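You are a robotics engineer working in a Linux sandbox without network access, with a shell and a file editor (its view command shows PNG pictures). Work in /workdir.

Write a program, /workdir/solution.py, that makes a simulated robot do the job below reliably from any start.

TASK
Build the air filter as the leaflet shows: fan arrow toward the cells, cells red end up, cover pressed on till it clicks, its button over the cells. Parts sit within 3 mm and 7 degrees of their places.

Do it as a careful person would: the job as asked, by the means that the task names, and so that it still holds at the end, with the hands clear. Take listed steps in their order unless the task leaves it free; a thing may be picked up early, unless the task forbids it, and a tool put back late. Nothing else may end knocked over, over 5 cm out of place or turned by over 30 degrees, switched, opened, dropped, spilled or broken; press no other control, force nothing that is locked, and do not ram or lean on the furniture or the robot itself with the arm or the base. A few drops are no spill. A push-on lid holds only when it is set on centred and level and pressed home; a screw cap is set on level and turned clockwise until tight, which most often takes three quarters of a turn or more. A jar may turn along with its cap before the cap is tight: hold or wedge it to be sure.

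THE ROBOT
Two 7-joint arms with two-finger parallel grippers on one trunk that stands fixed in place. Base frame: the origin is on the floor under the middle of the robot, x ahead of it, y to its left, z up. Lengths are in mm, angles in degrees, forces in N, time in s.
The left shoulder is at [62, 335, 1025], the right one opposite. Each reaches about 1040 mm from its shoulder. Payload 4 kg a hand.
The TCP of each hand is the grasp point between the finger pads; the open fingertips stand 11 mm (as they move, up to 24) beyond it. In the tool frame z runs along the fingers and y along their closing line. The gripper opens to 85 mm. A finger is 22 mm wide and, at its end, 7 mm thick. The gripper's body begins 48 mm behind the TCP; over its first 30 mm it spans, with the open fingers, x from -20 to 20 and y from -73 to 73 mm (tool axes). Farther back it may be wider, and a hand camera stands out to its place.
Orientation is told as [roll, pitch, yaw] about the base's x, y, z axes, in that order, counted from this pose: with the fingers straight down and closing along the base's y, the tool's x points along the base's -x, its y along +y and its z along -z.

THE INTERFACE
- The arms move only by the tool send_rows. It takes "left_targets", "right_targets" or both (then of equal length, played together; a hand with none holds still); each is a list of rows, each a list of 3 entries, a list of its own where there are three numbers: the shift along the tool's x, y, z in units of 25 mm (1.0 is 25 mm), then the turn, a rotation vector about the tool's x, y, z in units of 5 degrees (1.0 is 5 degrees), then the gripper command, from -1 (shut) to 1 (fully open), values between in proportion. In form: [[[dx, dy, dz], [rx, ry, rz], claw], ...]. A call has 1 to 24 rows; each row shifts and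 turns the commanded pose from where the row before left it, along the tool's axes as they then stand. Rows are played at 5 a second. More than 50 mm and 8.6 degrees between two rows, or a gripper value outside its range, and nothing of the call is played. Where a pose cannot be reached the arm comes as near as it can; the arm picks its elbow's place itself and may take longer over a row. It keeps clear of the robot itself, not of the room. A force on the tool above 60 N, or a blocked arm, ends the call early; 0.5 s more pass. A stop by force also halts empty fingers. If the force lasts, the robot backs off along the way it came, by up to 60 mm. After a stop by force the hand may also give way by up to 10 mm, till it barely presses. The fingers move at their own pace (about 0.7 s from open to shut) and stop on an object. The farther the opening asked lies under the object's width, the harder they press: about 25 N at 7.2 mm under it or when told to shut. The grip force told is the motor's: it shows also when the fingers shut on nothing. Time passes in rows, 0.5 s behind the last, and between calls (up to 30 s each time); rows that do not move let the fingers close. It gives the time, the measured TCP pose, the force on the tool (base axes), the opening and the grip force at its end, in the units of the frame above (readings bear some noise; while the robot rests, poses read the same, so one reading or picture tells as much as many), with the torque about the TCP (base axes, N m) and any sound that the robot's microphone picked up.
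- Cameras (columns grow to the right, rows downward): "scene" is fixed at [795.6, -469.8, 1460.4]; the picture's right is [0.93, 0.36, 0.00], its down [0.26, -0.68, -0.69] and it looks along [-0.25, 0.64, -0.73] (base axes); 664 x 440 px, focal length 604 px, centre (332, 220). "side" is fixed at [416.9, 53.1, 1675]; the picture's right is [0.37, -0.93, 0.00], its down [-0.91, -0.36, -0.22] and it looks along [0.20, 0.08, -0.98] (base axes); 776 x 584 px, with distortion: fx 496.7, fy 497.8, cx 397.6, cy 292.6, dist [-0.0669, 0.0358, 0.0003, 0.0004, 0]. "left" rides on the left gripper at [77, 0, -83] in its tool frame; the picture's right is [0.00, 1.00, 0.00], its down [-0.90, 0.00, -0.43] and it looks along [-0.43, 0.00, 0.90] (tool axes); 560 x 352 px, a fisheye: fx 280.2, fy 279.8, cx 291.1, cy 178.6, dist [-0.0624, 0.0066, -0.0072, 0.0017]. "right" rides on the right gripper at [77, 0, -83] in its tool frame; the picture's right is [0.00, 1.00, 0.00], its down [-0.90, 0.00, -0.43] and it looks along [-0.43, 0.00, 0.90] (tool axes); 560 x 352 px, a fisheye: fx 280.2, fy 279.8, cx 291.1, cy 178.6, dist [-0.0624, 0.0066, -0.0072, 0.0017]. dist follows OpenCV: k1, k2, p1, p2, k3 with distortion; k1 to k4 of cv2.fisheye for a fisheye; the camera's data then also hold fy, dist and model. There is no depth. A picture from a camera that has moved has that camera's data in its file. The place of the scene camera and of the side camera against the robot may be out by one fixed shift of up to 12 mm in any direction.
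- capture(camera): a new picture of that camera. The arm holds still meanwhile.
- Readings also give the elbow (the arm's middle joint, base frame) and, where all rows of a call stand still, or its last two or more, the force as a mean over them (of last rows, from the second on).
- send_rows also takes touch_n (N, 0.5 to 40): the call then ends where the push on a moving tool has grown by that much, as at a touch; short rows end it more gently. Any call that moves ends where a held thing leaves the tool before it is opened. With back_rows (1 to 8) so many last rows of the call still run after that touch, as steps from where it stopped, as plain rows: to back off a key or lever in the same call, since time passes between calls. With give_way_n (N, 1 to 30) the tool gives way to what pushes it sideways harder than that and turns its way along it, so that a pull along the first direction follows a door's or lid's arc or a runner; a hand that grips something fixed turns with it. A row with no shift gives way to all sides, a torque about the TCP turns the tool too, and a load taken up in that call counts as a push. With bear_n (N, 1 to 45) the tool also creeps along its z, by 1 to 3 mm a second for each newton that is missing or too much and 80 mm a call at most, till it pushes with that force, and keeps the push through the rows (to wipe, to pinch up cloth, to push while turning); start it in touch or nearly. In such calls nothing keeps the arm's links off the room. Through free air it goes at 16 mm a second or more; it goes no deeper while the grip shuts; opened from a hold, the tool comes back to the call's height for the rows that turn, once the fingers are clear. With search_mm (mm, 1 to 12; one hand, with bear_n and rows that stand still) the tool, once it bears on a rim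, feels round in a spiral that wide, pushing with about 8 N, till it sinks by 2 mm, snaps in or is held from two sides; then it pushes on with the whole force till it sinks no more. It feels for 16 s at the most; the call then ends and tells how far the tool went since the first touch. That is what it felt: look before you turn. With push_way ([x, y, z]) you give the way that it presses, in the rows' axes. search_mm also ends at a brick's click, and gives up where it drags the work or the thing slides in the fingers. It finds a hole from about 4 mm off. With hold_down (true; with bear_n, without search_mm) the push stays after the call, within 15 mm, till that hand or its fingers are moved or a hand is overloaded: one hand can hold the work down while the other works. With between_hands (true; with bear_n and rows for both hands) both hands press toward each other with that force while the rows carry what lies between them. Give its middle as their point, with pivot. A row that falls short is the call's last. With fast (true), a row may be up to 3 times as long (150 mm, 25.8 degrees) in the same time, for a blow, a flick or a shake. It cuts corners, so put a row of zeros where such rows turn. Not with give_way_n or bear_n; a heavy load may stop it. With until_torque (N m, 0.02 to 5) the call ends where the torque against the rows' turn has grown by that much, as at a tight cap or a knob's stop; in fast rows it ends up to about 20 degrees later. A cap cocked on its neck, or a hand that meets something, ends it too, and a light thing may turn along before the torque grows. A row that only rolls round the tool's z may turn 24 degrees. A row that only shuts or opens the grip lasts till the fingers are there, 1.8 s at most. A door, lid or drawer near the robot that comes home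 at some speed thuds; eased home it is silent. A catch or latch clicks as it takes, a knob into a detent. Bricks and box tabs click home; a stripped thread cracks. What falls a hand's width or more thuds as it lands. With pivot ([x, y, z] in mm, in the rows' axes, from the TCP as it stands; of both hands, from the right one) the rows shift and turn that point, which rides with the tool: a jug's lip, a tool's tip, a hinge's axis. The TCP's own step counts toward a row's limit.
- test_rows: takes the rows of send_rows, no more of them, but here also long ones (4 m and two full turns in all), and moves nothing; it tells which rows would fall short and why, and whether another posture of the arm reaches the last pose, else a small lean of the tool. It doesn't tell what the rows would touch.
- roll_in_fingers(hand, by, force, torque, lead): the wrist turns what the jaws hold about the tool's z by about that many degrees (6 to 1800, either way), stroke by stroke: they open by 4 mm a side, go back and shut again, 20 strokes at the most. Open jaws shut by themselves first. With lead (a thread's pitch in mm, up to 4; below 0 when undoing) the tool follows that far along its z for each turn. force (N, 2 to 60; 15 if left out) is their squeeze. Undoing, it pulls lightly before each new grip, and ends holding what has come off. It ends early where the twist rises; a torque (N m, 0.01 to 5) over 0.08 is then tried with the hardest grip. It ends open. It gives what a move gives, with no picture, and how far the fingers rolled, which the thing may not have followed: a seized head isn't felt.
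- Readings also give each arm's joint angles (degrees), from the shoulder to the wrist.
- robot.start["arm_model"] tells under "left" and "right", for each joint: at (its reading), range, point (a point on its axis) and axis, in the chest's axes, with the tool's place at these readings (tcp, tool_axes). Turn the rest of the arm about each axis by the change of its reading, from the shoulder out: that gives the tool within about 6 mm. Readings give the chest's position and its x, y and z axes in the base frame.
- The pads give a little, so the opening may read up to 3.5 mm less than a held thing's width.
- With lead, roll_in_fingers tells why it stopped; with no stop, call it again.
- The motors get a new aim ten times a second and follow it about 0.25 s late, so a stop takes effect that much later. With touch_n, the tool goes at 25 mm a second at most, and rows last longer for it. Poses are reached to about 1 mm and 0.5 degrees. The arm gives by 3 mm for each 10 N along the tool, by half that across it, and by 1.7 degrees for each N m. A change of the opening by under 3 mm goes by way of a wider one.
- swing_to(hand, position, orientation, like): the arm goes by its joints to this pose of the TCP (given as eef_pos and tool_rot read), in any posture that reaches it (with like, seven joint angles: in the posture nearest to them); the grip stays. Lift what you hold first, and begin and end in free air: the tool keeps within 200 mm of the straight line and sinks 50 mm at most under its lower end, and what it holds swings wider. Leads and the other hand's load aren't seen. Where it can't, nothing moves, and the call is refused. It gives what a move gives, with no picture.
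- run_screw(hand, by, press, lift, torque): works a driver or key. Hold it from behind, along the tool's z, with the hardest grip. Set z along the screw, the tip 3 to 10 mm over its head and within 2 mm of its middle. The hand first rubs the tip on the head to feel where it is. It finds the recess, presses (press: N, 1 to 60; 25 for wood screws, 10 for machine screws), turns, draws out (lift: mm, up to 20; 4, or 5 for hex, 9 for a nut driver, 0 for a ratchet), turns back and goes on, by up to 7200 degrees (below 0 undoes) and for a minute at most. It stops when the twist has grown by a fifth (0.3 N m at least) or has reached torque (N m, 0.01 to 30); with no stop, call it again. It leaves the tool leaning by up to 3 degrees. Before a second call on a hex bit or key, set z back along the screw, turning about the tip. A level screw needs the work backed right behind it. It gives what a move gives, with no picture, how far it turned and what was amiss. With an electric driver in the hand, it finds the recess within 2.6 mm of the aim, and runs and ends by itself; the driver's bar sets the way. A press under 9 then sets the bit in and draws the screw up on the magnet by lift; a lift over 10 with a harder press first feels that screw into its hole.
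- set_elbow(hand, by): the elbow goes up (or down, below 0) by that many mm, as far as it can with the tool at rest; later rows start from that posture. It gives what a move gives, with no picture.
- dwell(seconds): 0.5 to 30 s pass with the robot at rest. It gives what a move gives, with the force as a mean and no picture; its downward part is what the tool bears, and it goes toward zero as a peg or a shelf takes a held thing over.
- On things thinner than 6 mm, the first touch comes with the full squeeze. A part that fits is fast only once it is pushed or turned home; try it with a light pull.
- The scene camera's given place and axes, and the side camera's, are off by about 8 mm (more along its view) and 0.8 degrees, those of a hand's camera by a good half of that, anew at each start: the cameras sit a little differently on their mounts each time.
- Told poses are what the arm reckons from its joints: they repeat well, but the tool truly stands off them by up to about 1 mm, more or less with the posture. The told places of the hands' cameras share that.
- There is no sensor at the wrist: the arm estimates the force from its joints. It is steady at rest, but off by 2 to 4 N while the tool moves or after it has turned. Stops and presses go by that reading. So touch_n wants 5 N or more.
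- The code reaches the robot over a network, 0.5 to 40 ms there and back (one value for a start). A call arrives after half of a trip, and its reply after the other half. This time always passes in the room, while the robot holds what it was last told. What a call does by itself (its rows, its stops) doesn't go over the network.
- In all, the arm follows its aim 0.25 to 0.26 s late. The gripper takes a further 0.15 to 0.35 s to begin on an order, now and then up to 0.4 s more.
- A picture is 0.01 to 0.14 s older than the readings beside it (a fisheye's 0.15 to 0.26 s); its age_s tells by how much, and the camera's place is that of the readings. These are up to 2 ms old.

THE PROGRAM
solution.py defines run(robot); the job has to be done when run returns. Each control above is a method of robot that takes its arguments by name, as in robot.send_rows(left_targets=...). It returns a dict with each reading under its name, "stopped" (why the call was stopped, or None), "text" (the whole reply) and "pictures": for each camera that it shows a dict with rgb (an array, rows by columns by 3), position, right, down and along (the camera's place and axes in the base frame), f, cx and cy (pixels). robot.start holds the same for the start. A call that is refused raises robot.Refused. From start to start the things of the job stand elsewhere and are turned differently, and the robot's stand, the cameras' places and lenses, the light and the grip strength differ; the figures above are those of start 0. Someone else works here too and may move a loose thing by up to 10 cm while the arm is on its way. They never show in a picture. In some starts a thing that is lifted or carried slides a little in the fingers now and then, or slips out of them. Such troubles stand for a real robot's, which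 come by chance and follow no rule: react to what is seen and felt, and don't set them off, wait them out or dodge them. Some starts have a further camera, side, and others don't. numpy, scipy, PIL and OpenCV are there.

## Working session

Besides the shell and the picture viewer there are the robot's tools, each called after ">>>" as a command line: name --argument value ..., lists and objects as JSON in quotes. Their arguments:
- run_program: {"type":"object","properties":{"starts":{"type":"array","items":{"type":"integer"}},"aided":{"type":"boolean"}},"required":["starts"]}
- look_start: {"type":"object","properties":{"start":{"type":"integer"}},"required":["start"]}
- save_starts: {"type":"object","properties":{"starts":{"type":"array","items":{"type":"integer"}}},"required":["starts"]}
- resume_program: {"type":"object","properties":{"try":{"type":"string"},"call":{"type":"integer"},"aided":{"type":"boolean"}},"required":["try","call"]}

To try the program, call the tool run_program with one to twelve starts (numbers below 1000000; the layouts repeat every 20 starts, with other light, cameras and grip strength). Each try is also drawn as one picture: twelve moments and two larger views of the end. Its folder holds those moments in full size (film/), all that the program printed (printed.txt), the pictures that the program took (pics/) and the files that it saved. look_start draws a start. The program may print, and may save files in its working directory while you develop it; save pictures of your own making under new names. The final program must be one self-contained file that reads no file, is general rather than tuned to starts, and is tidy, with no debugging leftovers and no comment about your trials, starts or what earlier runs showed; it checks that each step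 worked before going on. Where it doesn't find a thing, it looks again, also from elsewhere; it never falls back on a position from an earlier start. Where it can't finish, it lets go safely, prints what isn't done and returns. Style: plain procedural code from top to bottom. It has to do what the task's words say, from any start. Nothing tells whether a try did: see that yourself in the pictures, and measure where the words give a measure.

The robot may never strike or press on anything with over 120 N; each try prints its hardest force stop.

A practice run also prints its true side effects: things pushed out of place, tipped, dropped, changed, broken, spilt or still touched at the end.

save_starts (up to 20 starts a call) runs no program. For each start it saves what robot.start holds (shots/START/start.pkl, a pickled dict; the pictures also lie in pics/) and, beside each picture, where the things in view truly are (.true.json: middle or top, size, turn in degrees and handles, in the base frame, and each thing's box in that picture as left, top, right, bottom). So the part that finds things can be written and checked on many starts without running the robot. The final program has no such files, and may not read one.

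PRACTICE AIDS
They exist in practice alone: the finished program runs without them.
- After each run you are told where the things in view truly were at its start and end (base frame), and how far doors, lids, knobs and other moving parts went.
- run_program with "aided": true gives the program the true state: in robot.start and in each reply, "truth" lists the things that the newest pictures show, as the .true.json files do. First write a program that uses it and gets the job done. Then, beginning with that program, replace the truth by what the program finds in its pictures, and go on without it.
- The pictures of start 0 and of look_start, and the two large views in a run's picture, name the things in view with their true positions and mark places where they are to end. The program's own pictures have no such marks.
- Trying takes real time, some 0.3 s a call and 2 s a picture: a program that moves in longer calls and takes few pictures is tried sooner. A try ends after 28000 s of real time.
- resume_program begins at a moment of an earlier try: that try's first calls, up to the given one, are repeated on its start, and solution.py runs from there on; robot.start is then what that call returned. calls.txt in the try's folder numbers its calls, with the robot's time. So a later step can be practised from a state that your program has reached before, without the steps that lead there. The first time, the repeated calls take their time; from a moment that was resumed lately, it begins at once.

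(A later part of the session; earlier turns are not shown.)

```bash
cd /workdir && ls -la . dev runs | head -100 && cat dev/motion.py
```

```text
.:
total 44
drwxr-xr-x  8 agent agent 4096 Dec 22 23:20 .
drwxr-xr-x 22 root  root  4096 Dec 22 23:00 ..
drwxr-xr-x  2 agent agent 4096 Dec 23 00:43 dev
drwxr-xr-x  2 agent agent 4096 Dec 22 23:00 pics
drwxr-xr-x 23 agent agent 4096 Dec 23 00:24 runs
drwxr-xr-x 30 agent agent 4096 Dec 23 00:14 shots
-rw-r--r--  1 agent agent 9346 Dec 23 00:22 solution.py
drwxr-xr-x  3 agent agent 4096 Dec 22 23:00 start0
drwxr-xr-x  2 agent agent 4096 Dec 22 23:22 v

dev:
total 444
drwxr-xr-x 2 agent agent   4096 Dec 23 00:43 .
drwxr-xr-x 8 agent agent   4096 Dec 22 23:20 ..
-rw-r--r-- 1 agent agent   6603 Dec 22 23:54 aided.py
-rw-r--r-- 1 agent agent   1607 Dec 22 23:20 base.py
-rw-r--r-- 1 agent agent    176 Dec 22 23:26 cal0.npy
-rw-r--r-- 1 agent agent   3228 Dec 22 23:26 calib0.py
-rw-r--r-- 1 agent agent   1388 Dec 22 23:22 cam.py
-rw-r--r-- 1 agent agent   4835 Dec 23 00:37 camera.py
-rw-r--r-- 1 agent agent   6883 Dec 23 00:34 camera_mat.py
-rw-r--r-- 1 agent agent   1547 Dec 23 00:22 collect.py
-rw-r--r-- 1 agent agent 324123 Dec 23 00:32 colours.pkl
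-rw-r--r-- 1 agent agent   1491 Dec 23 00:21 layouts.py
-rw-r--r-- 1 agent agent   7799 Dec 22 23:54 motion.py
-rw-r--r-- 1 agent agent   1921 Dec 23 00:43 off.py
-rw-r--r-- 1 agent agent    732 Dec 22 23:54 sheet.py
-rw-r--r-- 1 agent agent   1216 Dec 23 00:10 t1.py
-rw-r--r-- 1 agent agent   1134 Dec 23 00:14 t2.py
-rw-r--r-- 1 agent agent    640 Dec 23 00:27 t3.py
-rw-r--r-- 1 agent agent    516 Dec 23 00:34 t4.py
-rw-r--r-- 1 agent agent   1663 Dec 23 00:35 t5.py
-rw-r--r-- 1 agent agent   2337 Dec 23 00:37 t6.py
-rw-r--r-- 1 agent agent   1221 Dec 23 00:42 t7.py
-rw-r--r-- 1 agent agent   3225 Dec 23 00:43 t8.py
-rw-r--r-- 1 agent agent  15736 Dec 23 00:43 vision.py
-rw-r--r-- 1 agent agent   2768 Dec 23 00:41 xsec.py

runs:
total 92
drwxr-xr-x 23 agent agent 4096 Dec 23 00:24 .
drwxr-xr-x  8 agent agent 4096 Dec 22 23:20 ..
drwxr-xr-x  4 agent agent 4096 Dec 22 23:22 002_start0
drwxr-xr-x  4 agent agent 4096 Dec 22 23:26 003_start0
drwxr-xr-x  4 agent agent 4096 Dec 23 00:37 004_start0
drwxr-xr-x  4 agent agent 4096 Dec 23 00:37 005_start1
drwxr-xr-x  4 agent agent 4096 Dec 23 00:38 005_start12
drwxr-xr-x  4 agent agent 4096 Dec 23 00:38 005_start13
drwxr-xr-x  4 agent agent 4096 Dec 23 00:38 005_start16
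drwxr-xr-x  4 agent agent 4096 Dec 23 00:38 005_start3
drwxr-xr-x  4 agent agent 4096 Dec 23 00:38 005_start6
drwxr-xr-x  4 agent agent 4096 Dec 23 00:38 007_start22
drwxr-xr-x  4 agent agent 4096 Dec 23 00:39 007_start24
drwxr-xr-x  4 agent agent 4096 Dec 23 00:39 007_start25
drwxr-xr-x  4 agent agent 4096 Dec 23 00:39 007_start27
drwxr-xr-x  4 agent agent 4096 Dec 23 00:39 007_start28
drwxr-xr-x  4 agent agent 4096 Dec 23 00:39 007_start29
drwxr-xr-x  4 agent agent 4096 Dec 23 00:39 007_start30
drwxr-xr-x  4 agent agent 4096 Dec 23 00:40 007_start31
drwxr-xr-x  4 agent agent 4096 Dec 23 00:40 007_start34
drwxr-xr-x  4 agent agent 4096 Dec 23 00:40 007_start35
drwxr-xr-x  4 agent agent 4096 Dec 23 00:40 007_start37
drwxr-xr-x  4 agent agent 4096 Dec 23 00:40 007_start39
import itertools

import cv2
import numpy as np
from scipy.optimize import least_squares
from scipy.spatial.transform import Rotation

HANDS = ("left", "right")
SIZE = {"housing": (139, 54, 26), "dust filter": (12, 40, 40), "carbon block": (20, 40, 40),
        "fan": (15, 40, 40), "cell": (18, 18, 37), "cover": (139, 54, 31)}
STEPS = [("dust filter", (-56.5, 0, 11)), ("carbon block", (-36.6, 0, 11)), ("carbon block", (-12.8, 0, 11)),
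         ("fan", (8.4, 0, 11)), ("cell", (30.0, 0, 9.5)), ("cell", (53.0, 0, 9.5)), ("cover", (0, 0, 20.5))]
UPPER_ARM, FOREARM, HAND_LENGTH, REACH = 420.8, 314.4, 309.5, 724.0
S = {}


def turn(axis, degrees):
    T = np.eye(4)
    T[:3, :3] = Rotation.from_euler(axis, degrees, degrees=True).as_matrix()
    return T


def shift(x, y, z):
    T = np.eye(4)
    T[:3, 3] = x, y, z
    return T


def apply(T, points):
    return np.asarray(points, float) @ T[:3, :3].T + T[:3, 3]


def rotation_vector(T):
    return Rotation.from_matrix(T[:3, :3]).as_rotvec(degrees=True)


def nudge(v):
    T = shift(*v[:3])
    T[:3, :3] = Rotation.from_rotvec(v[3:6], degrees=True).as_matrix()
    return T


def heading(T):
    return np.degrees(np.arctan2(-T[0, 1], T[1, 1]))


def wrap(degrees):
    return (degrees + 180) % 360 - 180


def tool_at(position, yaw, lean=0.0):
    return shift(*position) @ turn("z", yaw) @ turn("y", lean + 180)


inv = np.linalg.inv


def note(reply):
    S["readings"].update(reply)
    if "sound" in reply["text"]:
        S["heard"] += " ".join(line for line in reply["text"].splitlines() if "sound" in line)
    return reply


def tool(hand):
    r = S["readings"]
    return shift(*r[hand + "_eef_pos"]) @ turn("xyz", r[hand + "_tool_rot"]) @ turn("y", 180)


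def posture(hand, T):
    """Shoulder-to-wrist distance, wrist bend and wrist twist (0 to 360) with the elbow on top."""
    arm = T[:3, 3] - HAND_LENGTH * T[:3, 2] - S["shoulder"][hand]
    reach = np.linalg.norm(arm)
    along = arm / reach
    up = np.array([0, 0, 1.0]) - along * along[2]
    cosine = np.clip((reach ** 2 + FOREARM ** 2 - UPPER_ARM ** 2) / (2 * reach * FOREARM), -1, 1)
    forearm = cosine * along - np.sqrt(1 - cosine ** 2) * up / np.linalg.norm(up)
    hinge = np.cross(forearm, T[:3, 2])
    twist = np.degrees(np.arctan2(hinge @ T[:3, 0], hinge @ T[:3, 1])) % 360
    return reach, np.degrees(np.arccos(np.clip(forearm @ T[:3, 2], -1, 1))), twist


def in_reach(hand, T, slack=0.0):
    reach, bend, twist = posture(hand, T)
    return 270 < reach < REACH + slack and 18 - slack < bend < 110 + slack / 2 and abs(twist - 180) < 164 + slack


def pulled_in(hand, T, reach=REACH):
    """The pose moved level toward the shoulder as far as it takes to reach it."""
    arm = T[:3, 3] - HAND_LENGTH * T[:3, 2] - S["shoulder"][hand]
    level = np.hypot(*arm[:2])
    excess = max(0.0, level - np.sqrt(reach ** 2 - arm[2] ** 2))
    return shift(*(-excess * arm[:2] / level), 0) @ T


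def between(A, B, swing, step):
    """Poses from A to B that turn by swing degrees about the vertical."""
    rest = rotation_vector(inv(A) @ turn("z", -swing) @ B)
    way = B[:3, 3] - A[:3, 3]
    count = int(max(1, np.ceil(np.linalg.norm(way) / step), np.ceil((abs(swing) + np.linalg.norm(rest)) / 8)))
    poses = []
    for t in np.arange(1, count + 1) / count:
        T = turn("z", swing * t) @ A @ nudge(np.r_[0, 0, 0, rest * t])
        T[:3, 3] = A[:3, 3] + way * t
        poses.append(T)
    return poses


def play(hand, poses, **options):
    """Sends the hand through the poses; False if a call was stopped."""
    for first in range(0, len(poses), 24):
        rows = []
        for T in poses[first:first + 24]:
            step = inv(S["aim"][hand]) @ T
            rows.append([(step[:3, 3] / 25).round(5).tolist(), (rotation_vector(step) / 5).round(5).tolist(), S["claw"][hand]])
            S["aim"][hand] = T
        reply = note(S["robot"].send_rows(**{hand + "_targets": rows}, **options))
        if reply["stopped"] or "out of reach" in reply["text"] or "bear_n" in options:
            S["aim"][hand] = tool(hand)
            return False
    return True


def move(hand, T, step=30.0, rest=0, **options):
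    A = S["aim"][hand]
    return play(hand, between(A, T, wrap(heading(T) - heading(A)), step) + [T] * rest, **options)


def travel(hand, T, rest=3):
    """Moves through free air, turning the way round that the wrist allows."""
    A = S["aim"][hand]
    twist = 180 + S["readings"][hand + "_joint angles"][6] * (1 if hand == "left" else -1)
    bearing = [np.degrees(np.arctan2(*(P[:3, 3] - S["shoulder"][hand])[1::-1])) for P in (A, T)]
    swing = twist - posture(hand, T)[2] + bearing[1] - bearing[0]
    swing += wrap(heading(T) - heading(A) - swing)
    if abs(swing) < 40:
        poses = between(A, T, swing, 35)
    else:
        B, C = (pulled_in(hand, tool_at(P[:3, 3], heading(P)), REACH - 25) for P in (A, T))
        poses = between(A, B, 0, 35) + between(B, C, swing, 35) + between(C, T, 0, 35)
    return play(hand, poses + [T] * rest)


def set_opening(hand, width):
    S["claw"][hand] = float(np.clip(width / 42.5 - 1, -1, 1))
    play(hand, [S["aim"][hand]])
    return S["readings"][hand + "_width"]


def settle(hand, T, point, tolerance=0.35):
    """Corrects the aim until that point of the tool stands where it would with the tool at T."""
    for _ in range(6):
        miss = apply(T, point) - apply(tool(hand), point)
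        if np.hypot(*miss[:2]) < tolerance:
            break
        move(hand, shift(*(0.8 * miss)) @ S["aim"][hand], rest=1)
    return np.hypot(*(apply(T, point) - apply(tool(hand), point))[:2])


def fingertip(opening):
    return np.interp(opening, [19, 41, 56, 70, 85], [24.2, 22.7, 20.2, 16.5, 11.2])


def gripper_points(opening):
    tip, half = fingertip(opening), opening / 2
    points = [(x, side * (half + out), tip - back) for side in (-1, 1) for x in (-11, -4, 4, 11)
              for back in range(0, 40, 6) for out in (0, 7 + back / 5)]
    points += [(x, side * y, z) for side in (-1, 1) for x in (-18, 18)
               for y, z in ((half + 26, tip - 44), (half + 8, tip - 44), (73, -50), (73, -78), (0, -48), (25, -48))]
    points += [(46 * np.cos(a), 46 * np.sin(a), z) for a in np.arange(12) * np.pi / 6 for z in (-85, -130, -200)]
    points += [(x, y, z) for y in (-22, 22) for x, z in ((58, -88), (98, -72), (115, -108))]
    return np.array(points, float)


def clearance(points, parts):
    """Least distance from the points to the parts."""
    least = np.inf
    for part in parts:
        local, half = np.abs(apply(inv(part["pose"]), points)), np.array(SIZE[part["kind"]]) / 2
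        if part["kind"] == "cell":
            local, half = np.c_[np.hypot(local[:, 0], local[:, 1]), local[:, 2]], half[1:]
        out = local - half
        least = min(least, (np.linalg.norm(np.maximum(out, 0), axis=1) + np.minimum(out.max(1), 0)).min())
    return least


def start_up(robot):
    S.update(robot=robot, readings=dict(robot.start), heard="", claw={hand: 1.0 for hand in HANDS})
    chest, axes = np.array(robot.start["chest position"]), np.array(robot.start["chest axes"])
    S["shoulder"] = {hand: chest + np.array(robot.start["arm_model"][hand]["point"][1]) @ axes for hand in HANDS}
    S["aim"] = {hand: tool(hand) for hand in HANDS}


def facing(hand, position, twist, lean=0.0):
    """A tool pose at that position, with about that wrist twist."""
    arm = np.asarray(position) - S["shoulder"][hand]
    return tool_at(position, np.degrees(np.arctan2(arm[1], arm[0])) - twist, lean)


def park(hand):
    twist = np.clip(posture(hand, S["aim"][hand])[2], 40, 320)
    spot = S["shoulder"][hand] * (1, 1.2, 1) + (330, 0, -15)
    if np.linalg.norm(spot - S["aim"][hand][:3, 3]) > 20:
        travel(hand, facing(hand, spot, twist), rest=0)
```

```bash
cd /workdir && cat dev/camera.py dev/vision.py
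```

```text
def camera(view):
    return view["told"] @ S["mount"][view["hand"]]


def project(view, points):
    x, y, z = np.moveaxis(apply(inv(camera(view)), points), -1, 0)
    k = list(view["dist"]) + [0] * 5
    if view["fisheye"]:
        radius = np.hypot(x, y) + 1e-9
        t = np.minimum(np.arctan2(radius, z), 1.35)
        scale = t * np.polyval([k[3], k[2], k[1], k[0], 1], t * t) / radius
    else:
        z = np.maximum(z, 0.6 * np.hypot(x, y) + 1e-9)
        scale = np.polyval([k[4], k[1], k[0], 1], (x * x + y * y) / (z * z)) / z
    return (np.stack([x * scale, y * scale], -1) * view["focal"] + view["centre"]).astype(np.float32)


def sample(image, pixels):
    """Values of the image at an array of pixel positions; zero outside of it."""
    flat = pixels.reshape(-1, 2)
    grid = np.resize(flat, (len(flat) // 256 + 1, 256, 2))
    values = cv2.remap(image, grid, None, cv2.INTER_LINEAR).reshape(-1, *image.shape[2:])
    return values[:len(flat)].reshape(pixels.shape[:-1] + image.shape[2:])


def box_grid(low, high, count=5):
    return np.array(list(itertools.product(*np.linspace(low, high, count).T)))


def ramp(x, zero, one):
    return np.clip((x - zero) / (one - zero), 0, 1)


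def peak_offset(before, at, after):
    return 0.5 * (before - after) / np.minimum(before - 2 * at + after, -1e-9)


def mask_gripper(view):
    """Marks the pixels that show the room, and neither the fingers nor the rim of the lens."""
    clear = np.zeros(view["image"].shape[:2], np.uint8)
    cv2.circle(clear, np.int32(view["centre"]).tolist(), int(view["focal"][0] * (0.98 if view["fisheye"] else 3)), 1, -1)
    tip, half = fingertip(view["opening"]), view["opening"] / 2
    for side, (low, high) in itertools.product((-1, 1), (((-11, half, tip - 38), (11, half + 7, tip)),
                                                         ((-8, half, tip - 50), (8, half + 14, tip - 5)),
                                                         ((-14, half + 4, -75), (15, half + 34, tip - 38)),
                                                         ((-19, 0, -85), (19, 72, -52)))):
        outline = cv2.convexHull(project(view, apply(view["tool"], box_grid(low, high) * (1, side, 1))))
        cv2.fillConvexPoly(clear, np.int32(np.round(outline)), 0)
    view["clear"] = np.float32(cv2.erode(clear, np.ones((7, 7)), borderValue=0))


def colour_maps(image):
    """For each pixel, how well it matches each of COLOURS."""
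    logs = np.log(image + 20)
    chroma = logs[..., 0] - logs[..., 1] + 1j * (logs[..., 2] - logs[..., 1])
    hue, strength, light = np.angle(chroma, deg=True), np.abs(chroma), image.mean(2)
    light = light / np.clip(np.median(light[light > 45]), 100, 160)
    maps = {name: ramp(strength, least, least + 0.08) * ramp(np.abs(wrap(hue - middle)), width + 10, width)
            for name, (middle, width, least) in HUES.items()}
    maps["black"] = ramp(light, 0.8, 0.6) * ramp(strength, 0.22, 0.14)
    maps["white"] = ramp(light, 0.6, 1.1) * ramp(strength, 0.34, 0.26)
    return {name: np.float32(values) for name, values in maps.items()}


def new_view(picture, hand, pose, opening):
    told = shift(*picture["position"])
    told[:3, :3] = Rotation.from_matrix(np.array([picture[k] for k in ("right", "down", "along")]).T).as_matrix()
    image = cv2.GaussianBlur(np.float32(picture["rgb"]), (0, 0), 0.7)
    view = dict(hand=hand, told=told, tool=pose, opening=opening, image=image, colours=colour_maps(image),
                focal=(picture["f"], picture.get("fy", picture["f"])), centre=(picture["cx"], picture["cy"]),
                dist=picture.get("dist", ()), fisheye=picture.get("model") == "fisheye")
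    mask_gripper(view)
    return view


def calibrate_on_fingers(views):
    """Shifts the camera on its mount until the open fingers' outline lies on their dark shapes."""
    view = views[0]
    light = np.log(np.max([other["image"].mean(2) for other in views], 0) + 20)
    edges = np.vstack([line(a, b, 1.5) for a, b in FINGER_OUTLINE])
    edges = np.vstack([edges, edges * (1, -1, 1, -1, 1, -1)])
    points, best = apply(view["tool"], edges[:, :3]), np.zeros(3)
    along = project(view, apply(view["tool"], edges[:, :3] + edges[:, 3:])) - project(view, points)
    outward = np.float32(along[:, ::-1] * (1, -1) / np.linalg.norm(along, axis=1)[:, None])
    for span, step, gap in ((18, 1.5, 3), (2, 0.4, 1.5), (0.4, 0.1, 1)):
        tries = best + box_grid([-span] * 3, [span] * 3, int(2 * span / step) + 1)
        pixels = project(view, points - (tries @ camera(view)[:3, :3].T)[:, None])
        contrast = sample(light, pixels + gap * outward) - sample(light, pixels - gap * outward)
        best = tries[np.argmax(np.tanh(2 * contrast).mean(1))]
    S["mount"][view["hand"]] = S["mount"][view["hand"]] @ shift(*best)
    for view in views:
        mask_gripper(view)
HUES = {"teal": (180, 18, 0.16), "blue": (128, 16, 0.17), "red": (-6, 15, 0.2), "green": (-118, 18, 0.22), "orange": (-42, 9, 0.3)}
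FINGER_OUTLINE = [((-11, 43, -24), (-11, 43, 9)), ((-9, 43, 11), (8, 43, 11)), ((9.3, 44, 10), (9.3, 48.5, 10)),
                  ((9.3, 44, 10), (9.3, 48.5, 10)), ((11, 49.5, 6), (11, 49.5, 1))]


def line(a, b, spacing=3.0):
    """Points along an edge, each with the edge's direction."""
    a, way = np.array(a, float), np.subtract(b, a)
    length = np.linalg.norm(way)
    count = max(1, round(length / spacing))
    return np.c_[a + np.outer((np.arange(count) + 0.5) / count, way), np.tile(way / length, (count, 1))]


def loop(corners, z, spacing=3.0):
    corners = [(x, y, z) for x, y in corners]
    return np.vstack([line(a, b, spacing) for a, b in zip(corners, corners[1:] + corners[:1])])


def rectangle(x0, x1, half, z, spacing=3.0):
    return loop([(x0, -half), (x1, -half), (x1, half), (x0, half)], z, spacing)


def ring(x, radius, z, count=16):
    a = np.arange(count) * 2 * np.pi / count
    return np.c_[x + radius * np.cos(a), radius * np.sin(a), z + 0 * a, -np.sin(a), np.cos(a), 0 * a]


def box_edges(x, y, z0, z1, spacing=3.0):
    posts = [line((i * x, j * y, z0), (i * x, j * y, z1), spacing) for i in (-1, 1) for j in (-1, 1)]
    return np.vstack([rectangle(-x, x, y, z0, spacing), rectangle(-x, x, y, z1, spacing)] + posts)


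def solid_box(low, high):
    """A convex solid, as rows of outward normal and distance."""
    return np.c_[np.vstack([np.eye(3), -np.eye(3)]), np.r_[high, -np.array(low)]]


def box_skin(half, inset=3):
    points = box_grid(inset - half, half - inset, 4)
    return np.unique([np.where(np.arange(3) == k, side * half, points) for k in range(3) for side in (-1, 1)], axis=0).reshape(-1, 3)[::3]


def build_models():
    """For each kind of part: its edges, its solids and points of known colour, in its own frame."""
    models = {}
    for kind, colour in (("dust filter", "white"), ("carbon block", "black"), ("fan", "blue"), ("cover", "white")):
        half = np.array(SIZE[kind]) / 2
        models[kind] = dict(edges=box_edges(*half[:2], -half[2], half[2], 5 if kind == "cover" else 3),
                            skin=[(colour, box_skin(half))], solids=[solid_box(-half, half)])
    fan, cover = models["fan"], models["cover"]
    arrow = loop([(-5, -3.2), (-0.4, -3.2), (-0.4, -11), (7, 0), (-0.4, 11), (-0.4, 3.2), (-5, 3.2)], 20, 2)
    fan["edges"] = np.vstack([fan["edges"], arrow] + [ring(0, 17.7, x)[:, [2, 1, 0, 5, 4, 3]] for x in (-7.5, 7.5)])
    points = fan["skin"][0][1]
    fan["skin"] = [("blue", points[(np.hypot(*points[:, 1:].T) > 20) & ((points[:, 2] < 20) | (np.abs(points[:, 1]) > 12))]),
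                   ("white", np.array([(1.5, y, 20) for y in (-5.5, -4.5, 4.5, 5.5)])),
                   ("blue", np.array([(-2.2, y, 20) for y in (-6.5, -5.5, 5.5, 6.5)]))]
    cover["edges"] = np.vstack([cover["edges"], ring(BUTTON, 6.9, 15.7, 24)])
    cover["skin"].append(("orange", ring(BUTTON, 3, 15.5, 6)[:, :3]))
    sides = np.c_[ring(0, 1, 0, 24)[:, :3], np.full(24, 9.0)]
    models["cell"] = dict(edges=np.vstack([ring(0, 8.9, -18.4), ring(0, 9, 11.5), ring(0, 8.9, 17.2), ring(0, 3.7, 18.7, 12)]),
                          solids=[np.vstack([sides, (0, 0, 1, 17.2), (0, 0, -1, 18.5)])],
                          skin=[("green", np.vstack([ring(0, 9.1, z, 12) for z in (-12, -4, 4)])[:, :3]),
                                ("red", np.vstack([ring(0, 6.3, 17.6, 8), ring(0, 9.1, 14.7, 12)])[:, :3])])
    walls = [((-65.5, 20.6, 0), (65.5, 23.5, 12)), ((-69.5, 20.6, -13), (69.5, 27, LEDGE)), ((20, 9.5, -13), (63, 21, 7))]
    walls += [((x0, -y1, z0), (x1, -y0, z1)) for (x0, y0, z0), (x1, y1, z1) in walls]
    ends = [((62.8, -23.5, 0), (65.5, 23.5, 12)), ((62.8, -27, -13), (69.5, 27, LEDGE))]
    ends += [((-x1, y0, z0), (-x0, y1, z1)) for (x0, y0, z0), (x1, y1, z1) in ends]
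    inner = [((-69.5, -27, -13), (69.5, 27, -9)), ((16.8, -21, -13), (20.4, 21, 7)), ((39.8, -21, -13), (43.2, 21, 7))]
    sockets = [rectangle(x - 9.6, x + 9.6, 9.6, 8) for x in SOCKETS] + [ring(x, 5.2, -8.8, 12) for x in SOCKETS]
    models["housing"] = dict(edges=np.vstack([box_edges(69.5, 27, -13, LEDGE, 4), rectangle(-65.7, 65.7, 23.5, 12, 4), rectangle(-62.8, 62.8, 20.6, 12, 4),
                                              line((16.6, -20, 8), (16.6, 20, 8))] + sockets),
                             solids=[solid_box(*box) for box in walls + ends + inner],
                             skin=[("teal", np.vstack([rectangle(-69.6, 69.6, 27.1, -5, 12), rectangle(-55, 8, 10, -8.9, 12),
                                                       rectangle(-64, 64, 22, 12.5, 12)])[:, :3])])
    return models


LEDGE, BUTTON, SOCKETS = 4.0, 44.6, (30.2, 53.1)
MODELS = build_models()


def in_sight(view, points, parts):
    """Which of the points the camera sees past the gripper and the parts."""
    eye = camera(view)[:3, 3]
    seen = sample(view["clear"], project(view, points)) > 0.99
    for part in parts:
        starts, end = apply(inv(part["pose"]), points), apply(inv(part["pose"]), eye)
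        for solid in MODELS[part["kind"]]["solids"]:
            near, far = starts @ solid[:, :3].T - solid[:, 3] + 0.2, solid[:, :3] @ end - solid[:, 3] + 0.2
            crossing = near / (near - far + 1e-9)
            enter = np.where(near > 0, np.where(far > 0, 2, crossing), 0).max(1)
            seen &= enter > np.where((near <= 0) & (far > 0), crossing, 1).min(1)
    return seen


def edge_profiles(view, part, others, motions, reach):
    """The picture's gradient across each visible edge point, and how many pixels each motion shifts that point."""
    edges = MODELS[part["kind"]]["edges"]
    if part["kind"] == "cell":
        x, y, _ = apply(inv(part["pose"]), camera(view)[:3, 3])
        if np.hypot(x, y) > 12:
            flanks = np.arctan2(y, x) + np.array([-1, 1]) * np.arccos(9 / np.hypot(x, y))
            edges = np.vstack([edges] + [line((u, v, -17), (u, v, 16)) for u, v in zip(9 * np.cos(flanks), 9 * np.sin(flanks))])
    edges = edges[in_sight(view, apply(part["pose"], edges[:, :3]), [part] + others)]
    points = apply(part["pose"], edges[:, :3])
    pixels = project(view, points)
    along = project(view, apply(part["pose"], edges[:, :3] + edges[:, 3:])) - pixels
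    along /= np.linalg.norm(along, axis=1)[:, None] + 1e-6
    across = along[:, ::-1] * np.float32([1, -1])
    S["dbg"] = (pixels, across)
    slopes = np.array([((project(view, apply(T, points)) - pixels) * across).sum(1) for T in motions]).T
    steps = np.arange(-reach - 0.5, reach + 0.75, 0.5, dtype=np.float32)[:, None]
    strip = sum(sample(view["image"], (pixels + k * along)[:, None] + steps * across[:, None]) for k in (-1, 0, 1)) / 3
    gradient = np.linalg.norm(strip[:, 2:] - strip[:, :-2], axis=2) / (strip[:, 1:-1].mean(2) + 150) * 250
    return gradient, slopes


def strength(gradient):
    return gradient ** 2 / (gradient ** 2 + 36)


def nearest_edges(gradient, tolerance):
    """For each profile, the offset of the edge that best fits its middle, and that edge's weight."""
    offsets = (np.arange(1, gradient.shape[1] - 1) - (gradient.shape[1] - 1) / 2) / 2
    before, at, after = gradient[:, :-2], gradient[:, 1:-1], gradient[:, 2:]
    offsets = offsets + np.clip(peak_offset(before, at, after), -1, 1) / 2
    weights = (at >= before) * (at > after) * strength(at) * np.exp(-(offsets / tolerance) ** 2 / 2)
    rows, best = np.arange(len(at)), weights.argmax(1)
    return offsets[rows, best], weights[rows, best]


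def solve(slopes, offsets, weights, pull, spread):
    """Robust least squares step; pull is the way back to the prior, whose width is spread."""
    step = np.zeros(slopes.shape[1])
    for scale in (2.0, 1.0, 0.6, 0.6):
        w = weights / (1 + ((offsets - slopes @ step) / scale) ** 2)
        step = np.linalg.solve(slopes.T @ (slopes * w[:, None]) + np.diag(spread ** -2.0), slopes.T @ (w * offsets) + pull / spread ** 2)
    return step


def match_quality(part, views, others):
    """From 0 to 1: how well the part's edges and colours show in the views; and how many edge points were in sight."""
    gradient = np.vstack([edge_profiles(view, part, others, [np.eye(4)], 2)[0] for view in views])
    if len(gradient) < 12:
        return 0.0, 0
    shares = []
    for colour, skin in MODELS[part["kind"]]["skin"]:
        points = apply(part["pose"], skin)
        values = np.hstack([sample(view["colours"][colour], project(view, points))[in_sight(view, points, [part] + others)] for view in views])
        shares.append((values.sum() + 0.7) / (len(values) + 1))
    if S.get("verbose"): S["detail"] = (nearest_edges(gradient, 1.0)[1].mean().round(2), np.round(shares, 2), len(gradient))
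    return nearest_edges(gradient, 1.0)[1].mean() * np.prod(shares) ** (0.75 / len(shares)), len(gradient)


def fit(part, views, others, spread, axes=np.eye(3)):
    """The part moved onto its edges in the views, within about spread (mm and degrees) along and about the axes."""
    spread = np.array(spread, float)
    free, frame = np.eye(6)[spread > 0], shift(*part["pose"][:3, 3])
    frame[:3, :3], spread = axes, spread[spread > 0]
    part, total, random = dict(part), np.zeros(len(spread)), np.random.default_rng(0)
    for searching, reach in ((spread.max() > 1.5, 24 if spread.max() > 1.5 else 4), (False, 3), (False, 2)):
        frame[:3, 3] = part["pose"][:3, 3]
        motions = [frame @ nudge(v) @ inv(frame) for v in free]
        gradient, slopes = map(np.vstack, zip(*(edge_profiles(view, part, others, motions, reach) for view in views)))
        if len(gradient) < 12:
            return dict(part, quality=0.0, seen=0)
        if searching:
            step, profile = np.zeros(len(spread)), np.float32(strength(gradient / 1.5))
            keep = random.permutation(len(profile))[:400]
            for width in (1.2, 0.5, 0.2):
                tries = np.vstack([step, step + width * spread * random.uniform(-1, 1, (300 * len(spread), len(spread)))])
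                columns = np.clip(np.int32(2 * (tries @ slopes[keep].T + reach) + 0.5), 0, 4 * reach)
                step = tries[np.argmax(profile[keep, columns].mean(1) - 0.01 * ((tries / spread) ** 2).sum(1))]
        else:
            step = solve(slopes, *nearest_edges(gradient, reach / 2), -total, spread)
        total += step
        part["pose"] = frame @ nudge(step @ free) @ inv(frame) @ part["pose"]
    part["quality"], part["seen"] = match_quality(part, views, others)
    return part


def level_grid(centre, half, step, height):
    x, y = np.meshgrid(*(centre[k] + np.arange(-half, half + step / 2, step) for k in (0, 1)))
    return np.dstack([x, y, np.full_like(x, height)])


def plan_maps(views, grid, colours):
    """On a level grid, averaged over the views: the match to the colours, and edges as numbers of doubled direction."""
    paint, edges, total = 0, 0, 0.15
    for view in views:
        pixels, way = project(view, grid), camera(view)[:3, 3] - grid
        weight = sample(view["clear"], pixels) * (way[..., 2] / np.linalg.norm(way, axis=2)) ** 2
        image = sample(view["image"], pixels)
        slope = cv2.Sobel(image, -1, 1, 0) + 1j * cv2.Sobel(image, -1, 0, 1)
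        edges = edges + weight * (slope ** 2).sum(2) / ((np.abs(slope) ** 2).sum(2) + 80 ** 2)
        paint = paint + weight * sample(sum(view["colours"][name] for name in colours), pixels)
        total = total + weight
    return np.float32(paint / total), edges / total


def candidates(kind, rest, views, centre, half, count):
    """The likeliest poses of a part that rests on the table in that attitude, found by its top face."""
    length, width, height = np.abs(rest[:3, :3]) @ SIZE[kind]
    round_top = kind == "cell" and height > 30
    top = {"housing": 20, "cover": height - 1, "cell": height - 1 if round_top else 10}.get(kind, height)
    grid = level_grid(centre, half, 2, S["table"] + top)
    paint, edges = plan_maps(views, grid, ["red"] if round_top else TOP_COLOURS[kind])
    size = int(np.hypot(length, width) / 4) + 3
    offsets = np.add.outer(1j * np.arange(-size, size + 1), np.arange(-size, size + 1)) * 2
    yaws, scores = [0] if round_top else np.arange(0, 180, 4 if length > 100 else 10), []
    for yaw in yaws:
        spin = np.exp(1j * np.radians(yaw))
        x, y = (offsets / spin).real, (offsets / spin).imag
        inside = np.float32((np.abs(x) < length / 2 - 1) & (np.abs(y) < width / 2 - 1))
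        score = cv2.filter2D(paint, -1, inside / inside.sum()).clip(0, 1)
        if round_top:
            scores.append(score - cv2.blur(paint, (25, 25)))
            continue
        aligned = np.float32((edges / spin ** 2).real)
        for u, v, a, b, sign in ((x, y, length, width, 1), (y, x, width, length, -1)):
            for side in (-1, 1):
                kernel = np.float32(np.exp(-((u - side * a / 2) / 2) ** 2) * (np.abs(v) < b / 2))
                score = score * (cv2.filter2D(sign * aligned, -1, kernel / kernel.sum()).clip(0, 1) + 0.1) ** 0.35
        scores.append(score)
    best, yaw, found = np.max(scores, 0), np.argmax(scores, 0), []
    for _ in range(count):
        at = np.unravel_index(best.argmax(), best.shape)
        if best[at] > 0.03:
            found.append(dict(kind=kind, vote=best[at], pose=shift(*grid[at][:2], S["table"] + height / 2) @ turn("z", yaws[yaw[at]]) @ rest))
        cv2.circle(best, (int(at[1]), int(at[0])), 8, 0, -1)
    return found


TOP_COLOURS = {"housing": ["teal"], "dust filter": ["white"], "carbon block": ["black"], "fan": ["blue"], "cell": ["red", "green"], "cover": ["white"]}
ON_TABLE = (4, 4, 0, 0, 0, 6)


def find_table(views):
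    """Sets the table's height from the housing, whose colour the views share at one height only."""
    centre = np.mean([view["tool"][:3, 3] for view in views], 0)
    heights = centre[2] - np.arange(120, 400, 10)
    votes = [cv2.GaussianBlur(plan_maps(views, level_grid(centre, 402, 6, z), ["teal"])[0] ** 2, (0, 0), 4).max() for z in heights]
    fits = []
    for S["table"] in heights[np.argmax(votes)] - (20, 10, 0):
        fits += [fit(part, views, [], (4, 4, 7, 0, 0, 6)) for part in candidates("housing", np.eye(4), views, centre, 400, 1)]
    if fits:
        S["table"] = max(fits, key=lambda part: part["quality"])["pose"][2, 3] - SIZE["housing"][2] / 2
    return bool(fits)


def adjust(views, parts):
    """Fits the cameras' mounts, the table's height and the standing parts' places together."""
    spread = np.r_[[2, 2, 2, 0.5, 0.5, 0.5] * 2, 3, [3, 3, 4] * len(parts)]
    for reach in S.get("reaches", (5, 4, 3, 2)):
        rows = []
        for view, (k, part) in itertools.product(views, enumerate(parts)):
            eye, middle, first = camera(view), shift(*part["pose"][:3, 3]), 6 * HANDS.index(view["hand"])
            motions = [eye @ nudge(-v) @ inv(eye) for v in np.eye(6)] + [middle @ nudge(v) @ inv(middle) for v in np.eye(6)[[2, 0, 1, 5]]]
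            gradient, slopes = edge_profiles(view, part, [other for other in parts if other is not part], motions, reach)
            row = np.zeros((len(slopes), len(spread)))
            row[:, np.r_[first:first + 6, 12, 13 + 3 * k:16 + 3 * k]] = slopes
            rows.append((row, *nearest_edges(gradient, reach / 2)))
        step = solve(*map(np.concatenate, zip(*rows)), 0 * spread, spread)
        for hand, v in zip(HANDS, step[:12].reshape(2, 6)):
            S["mount"][hand] = S["mount"][hand] @ nudge(v)
        S["table"] += step[12]
        for part, (x, y, yaw) in zip(parts, step[13:].reshape(-1, 3)):
            part["pose"] = shift(*part["pose"][:3, 3] + (x, y, step[12])) @ turn("z", yaw) @ shift(*-part["pose"][:3, 3]) @ part["pose"]
```

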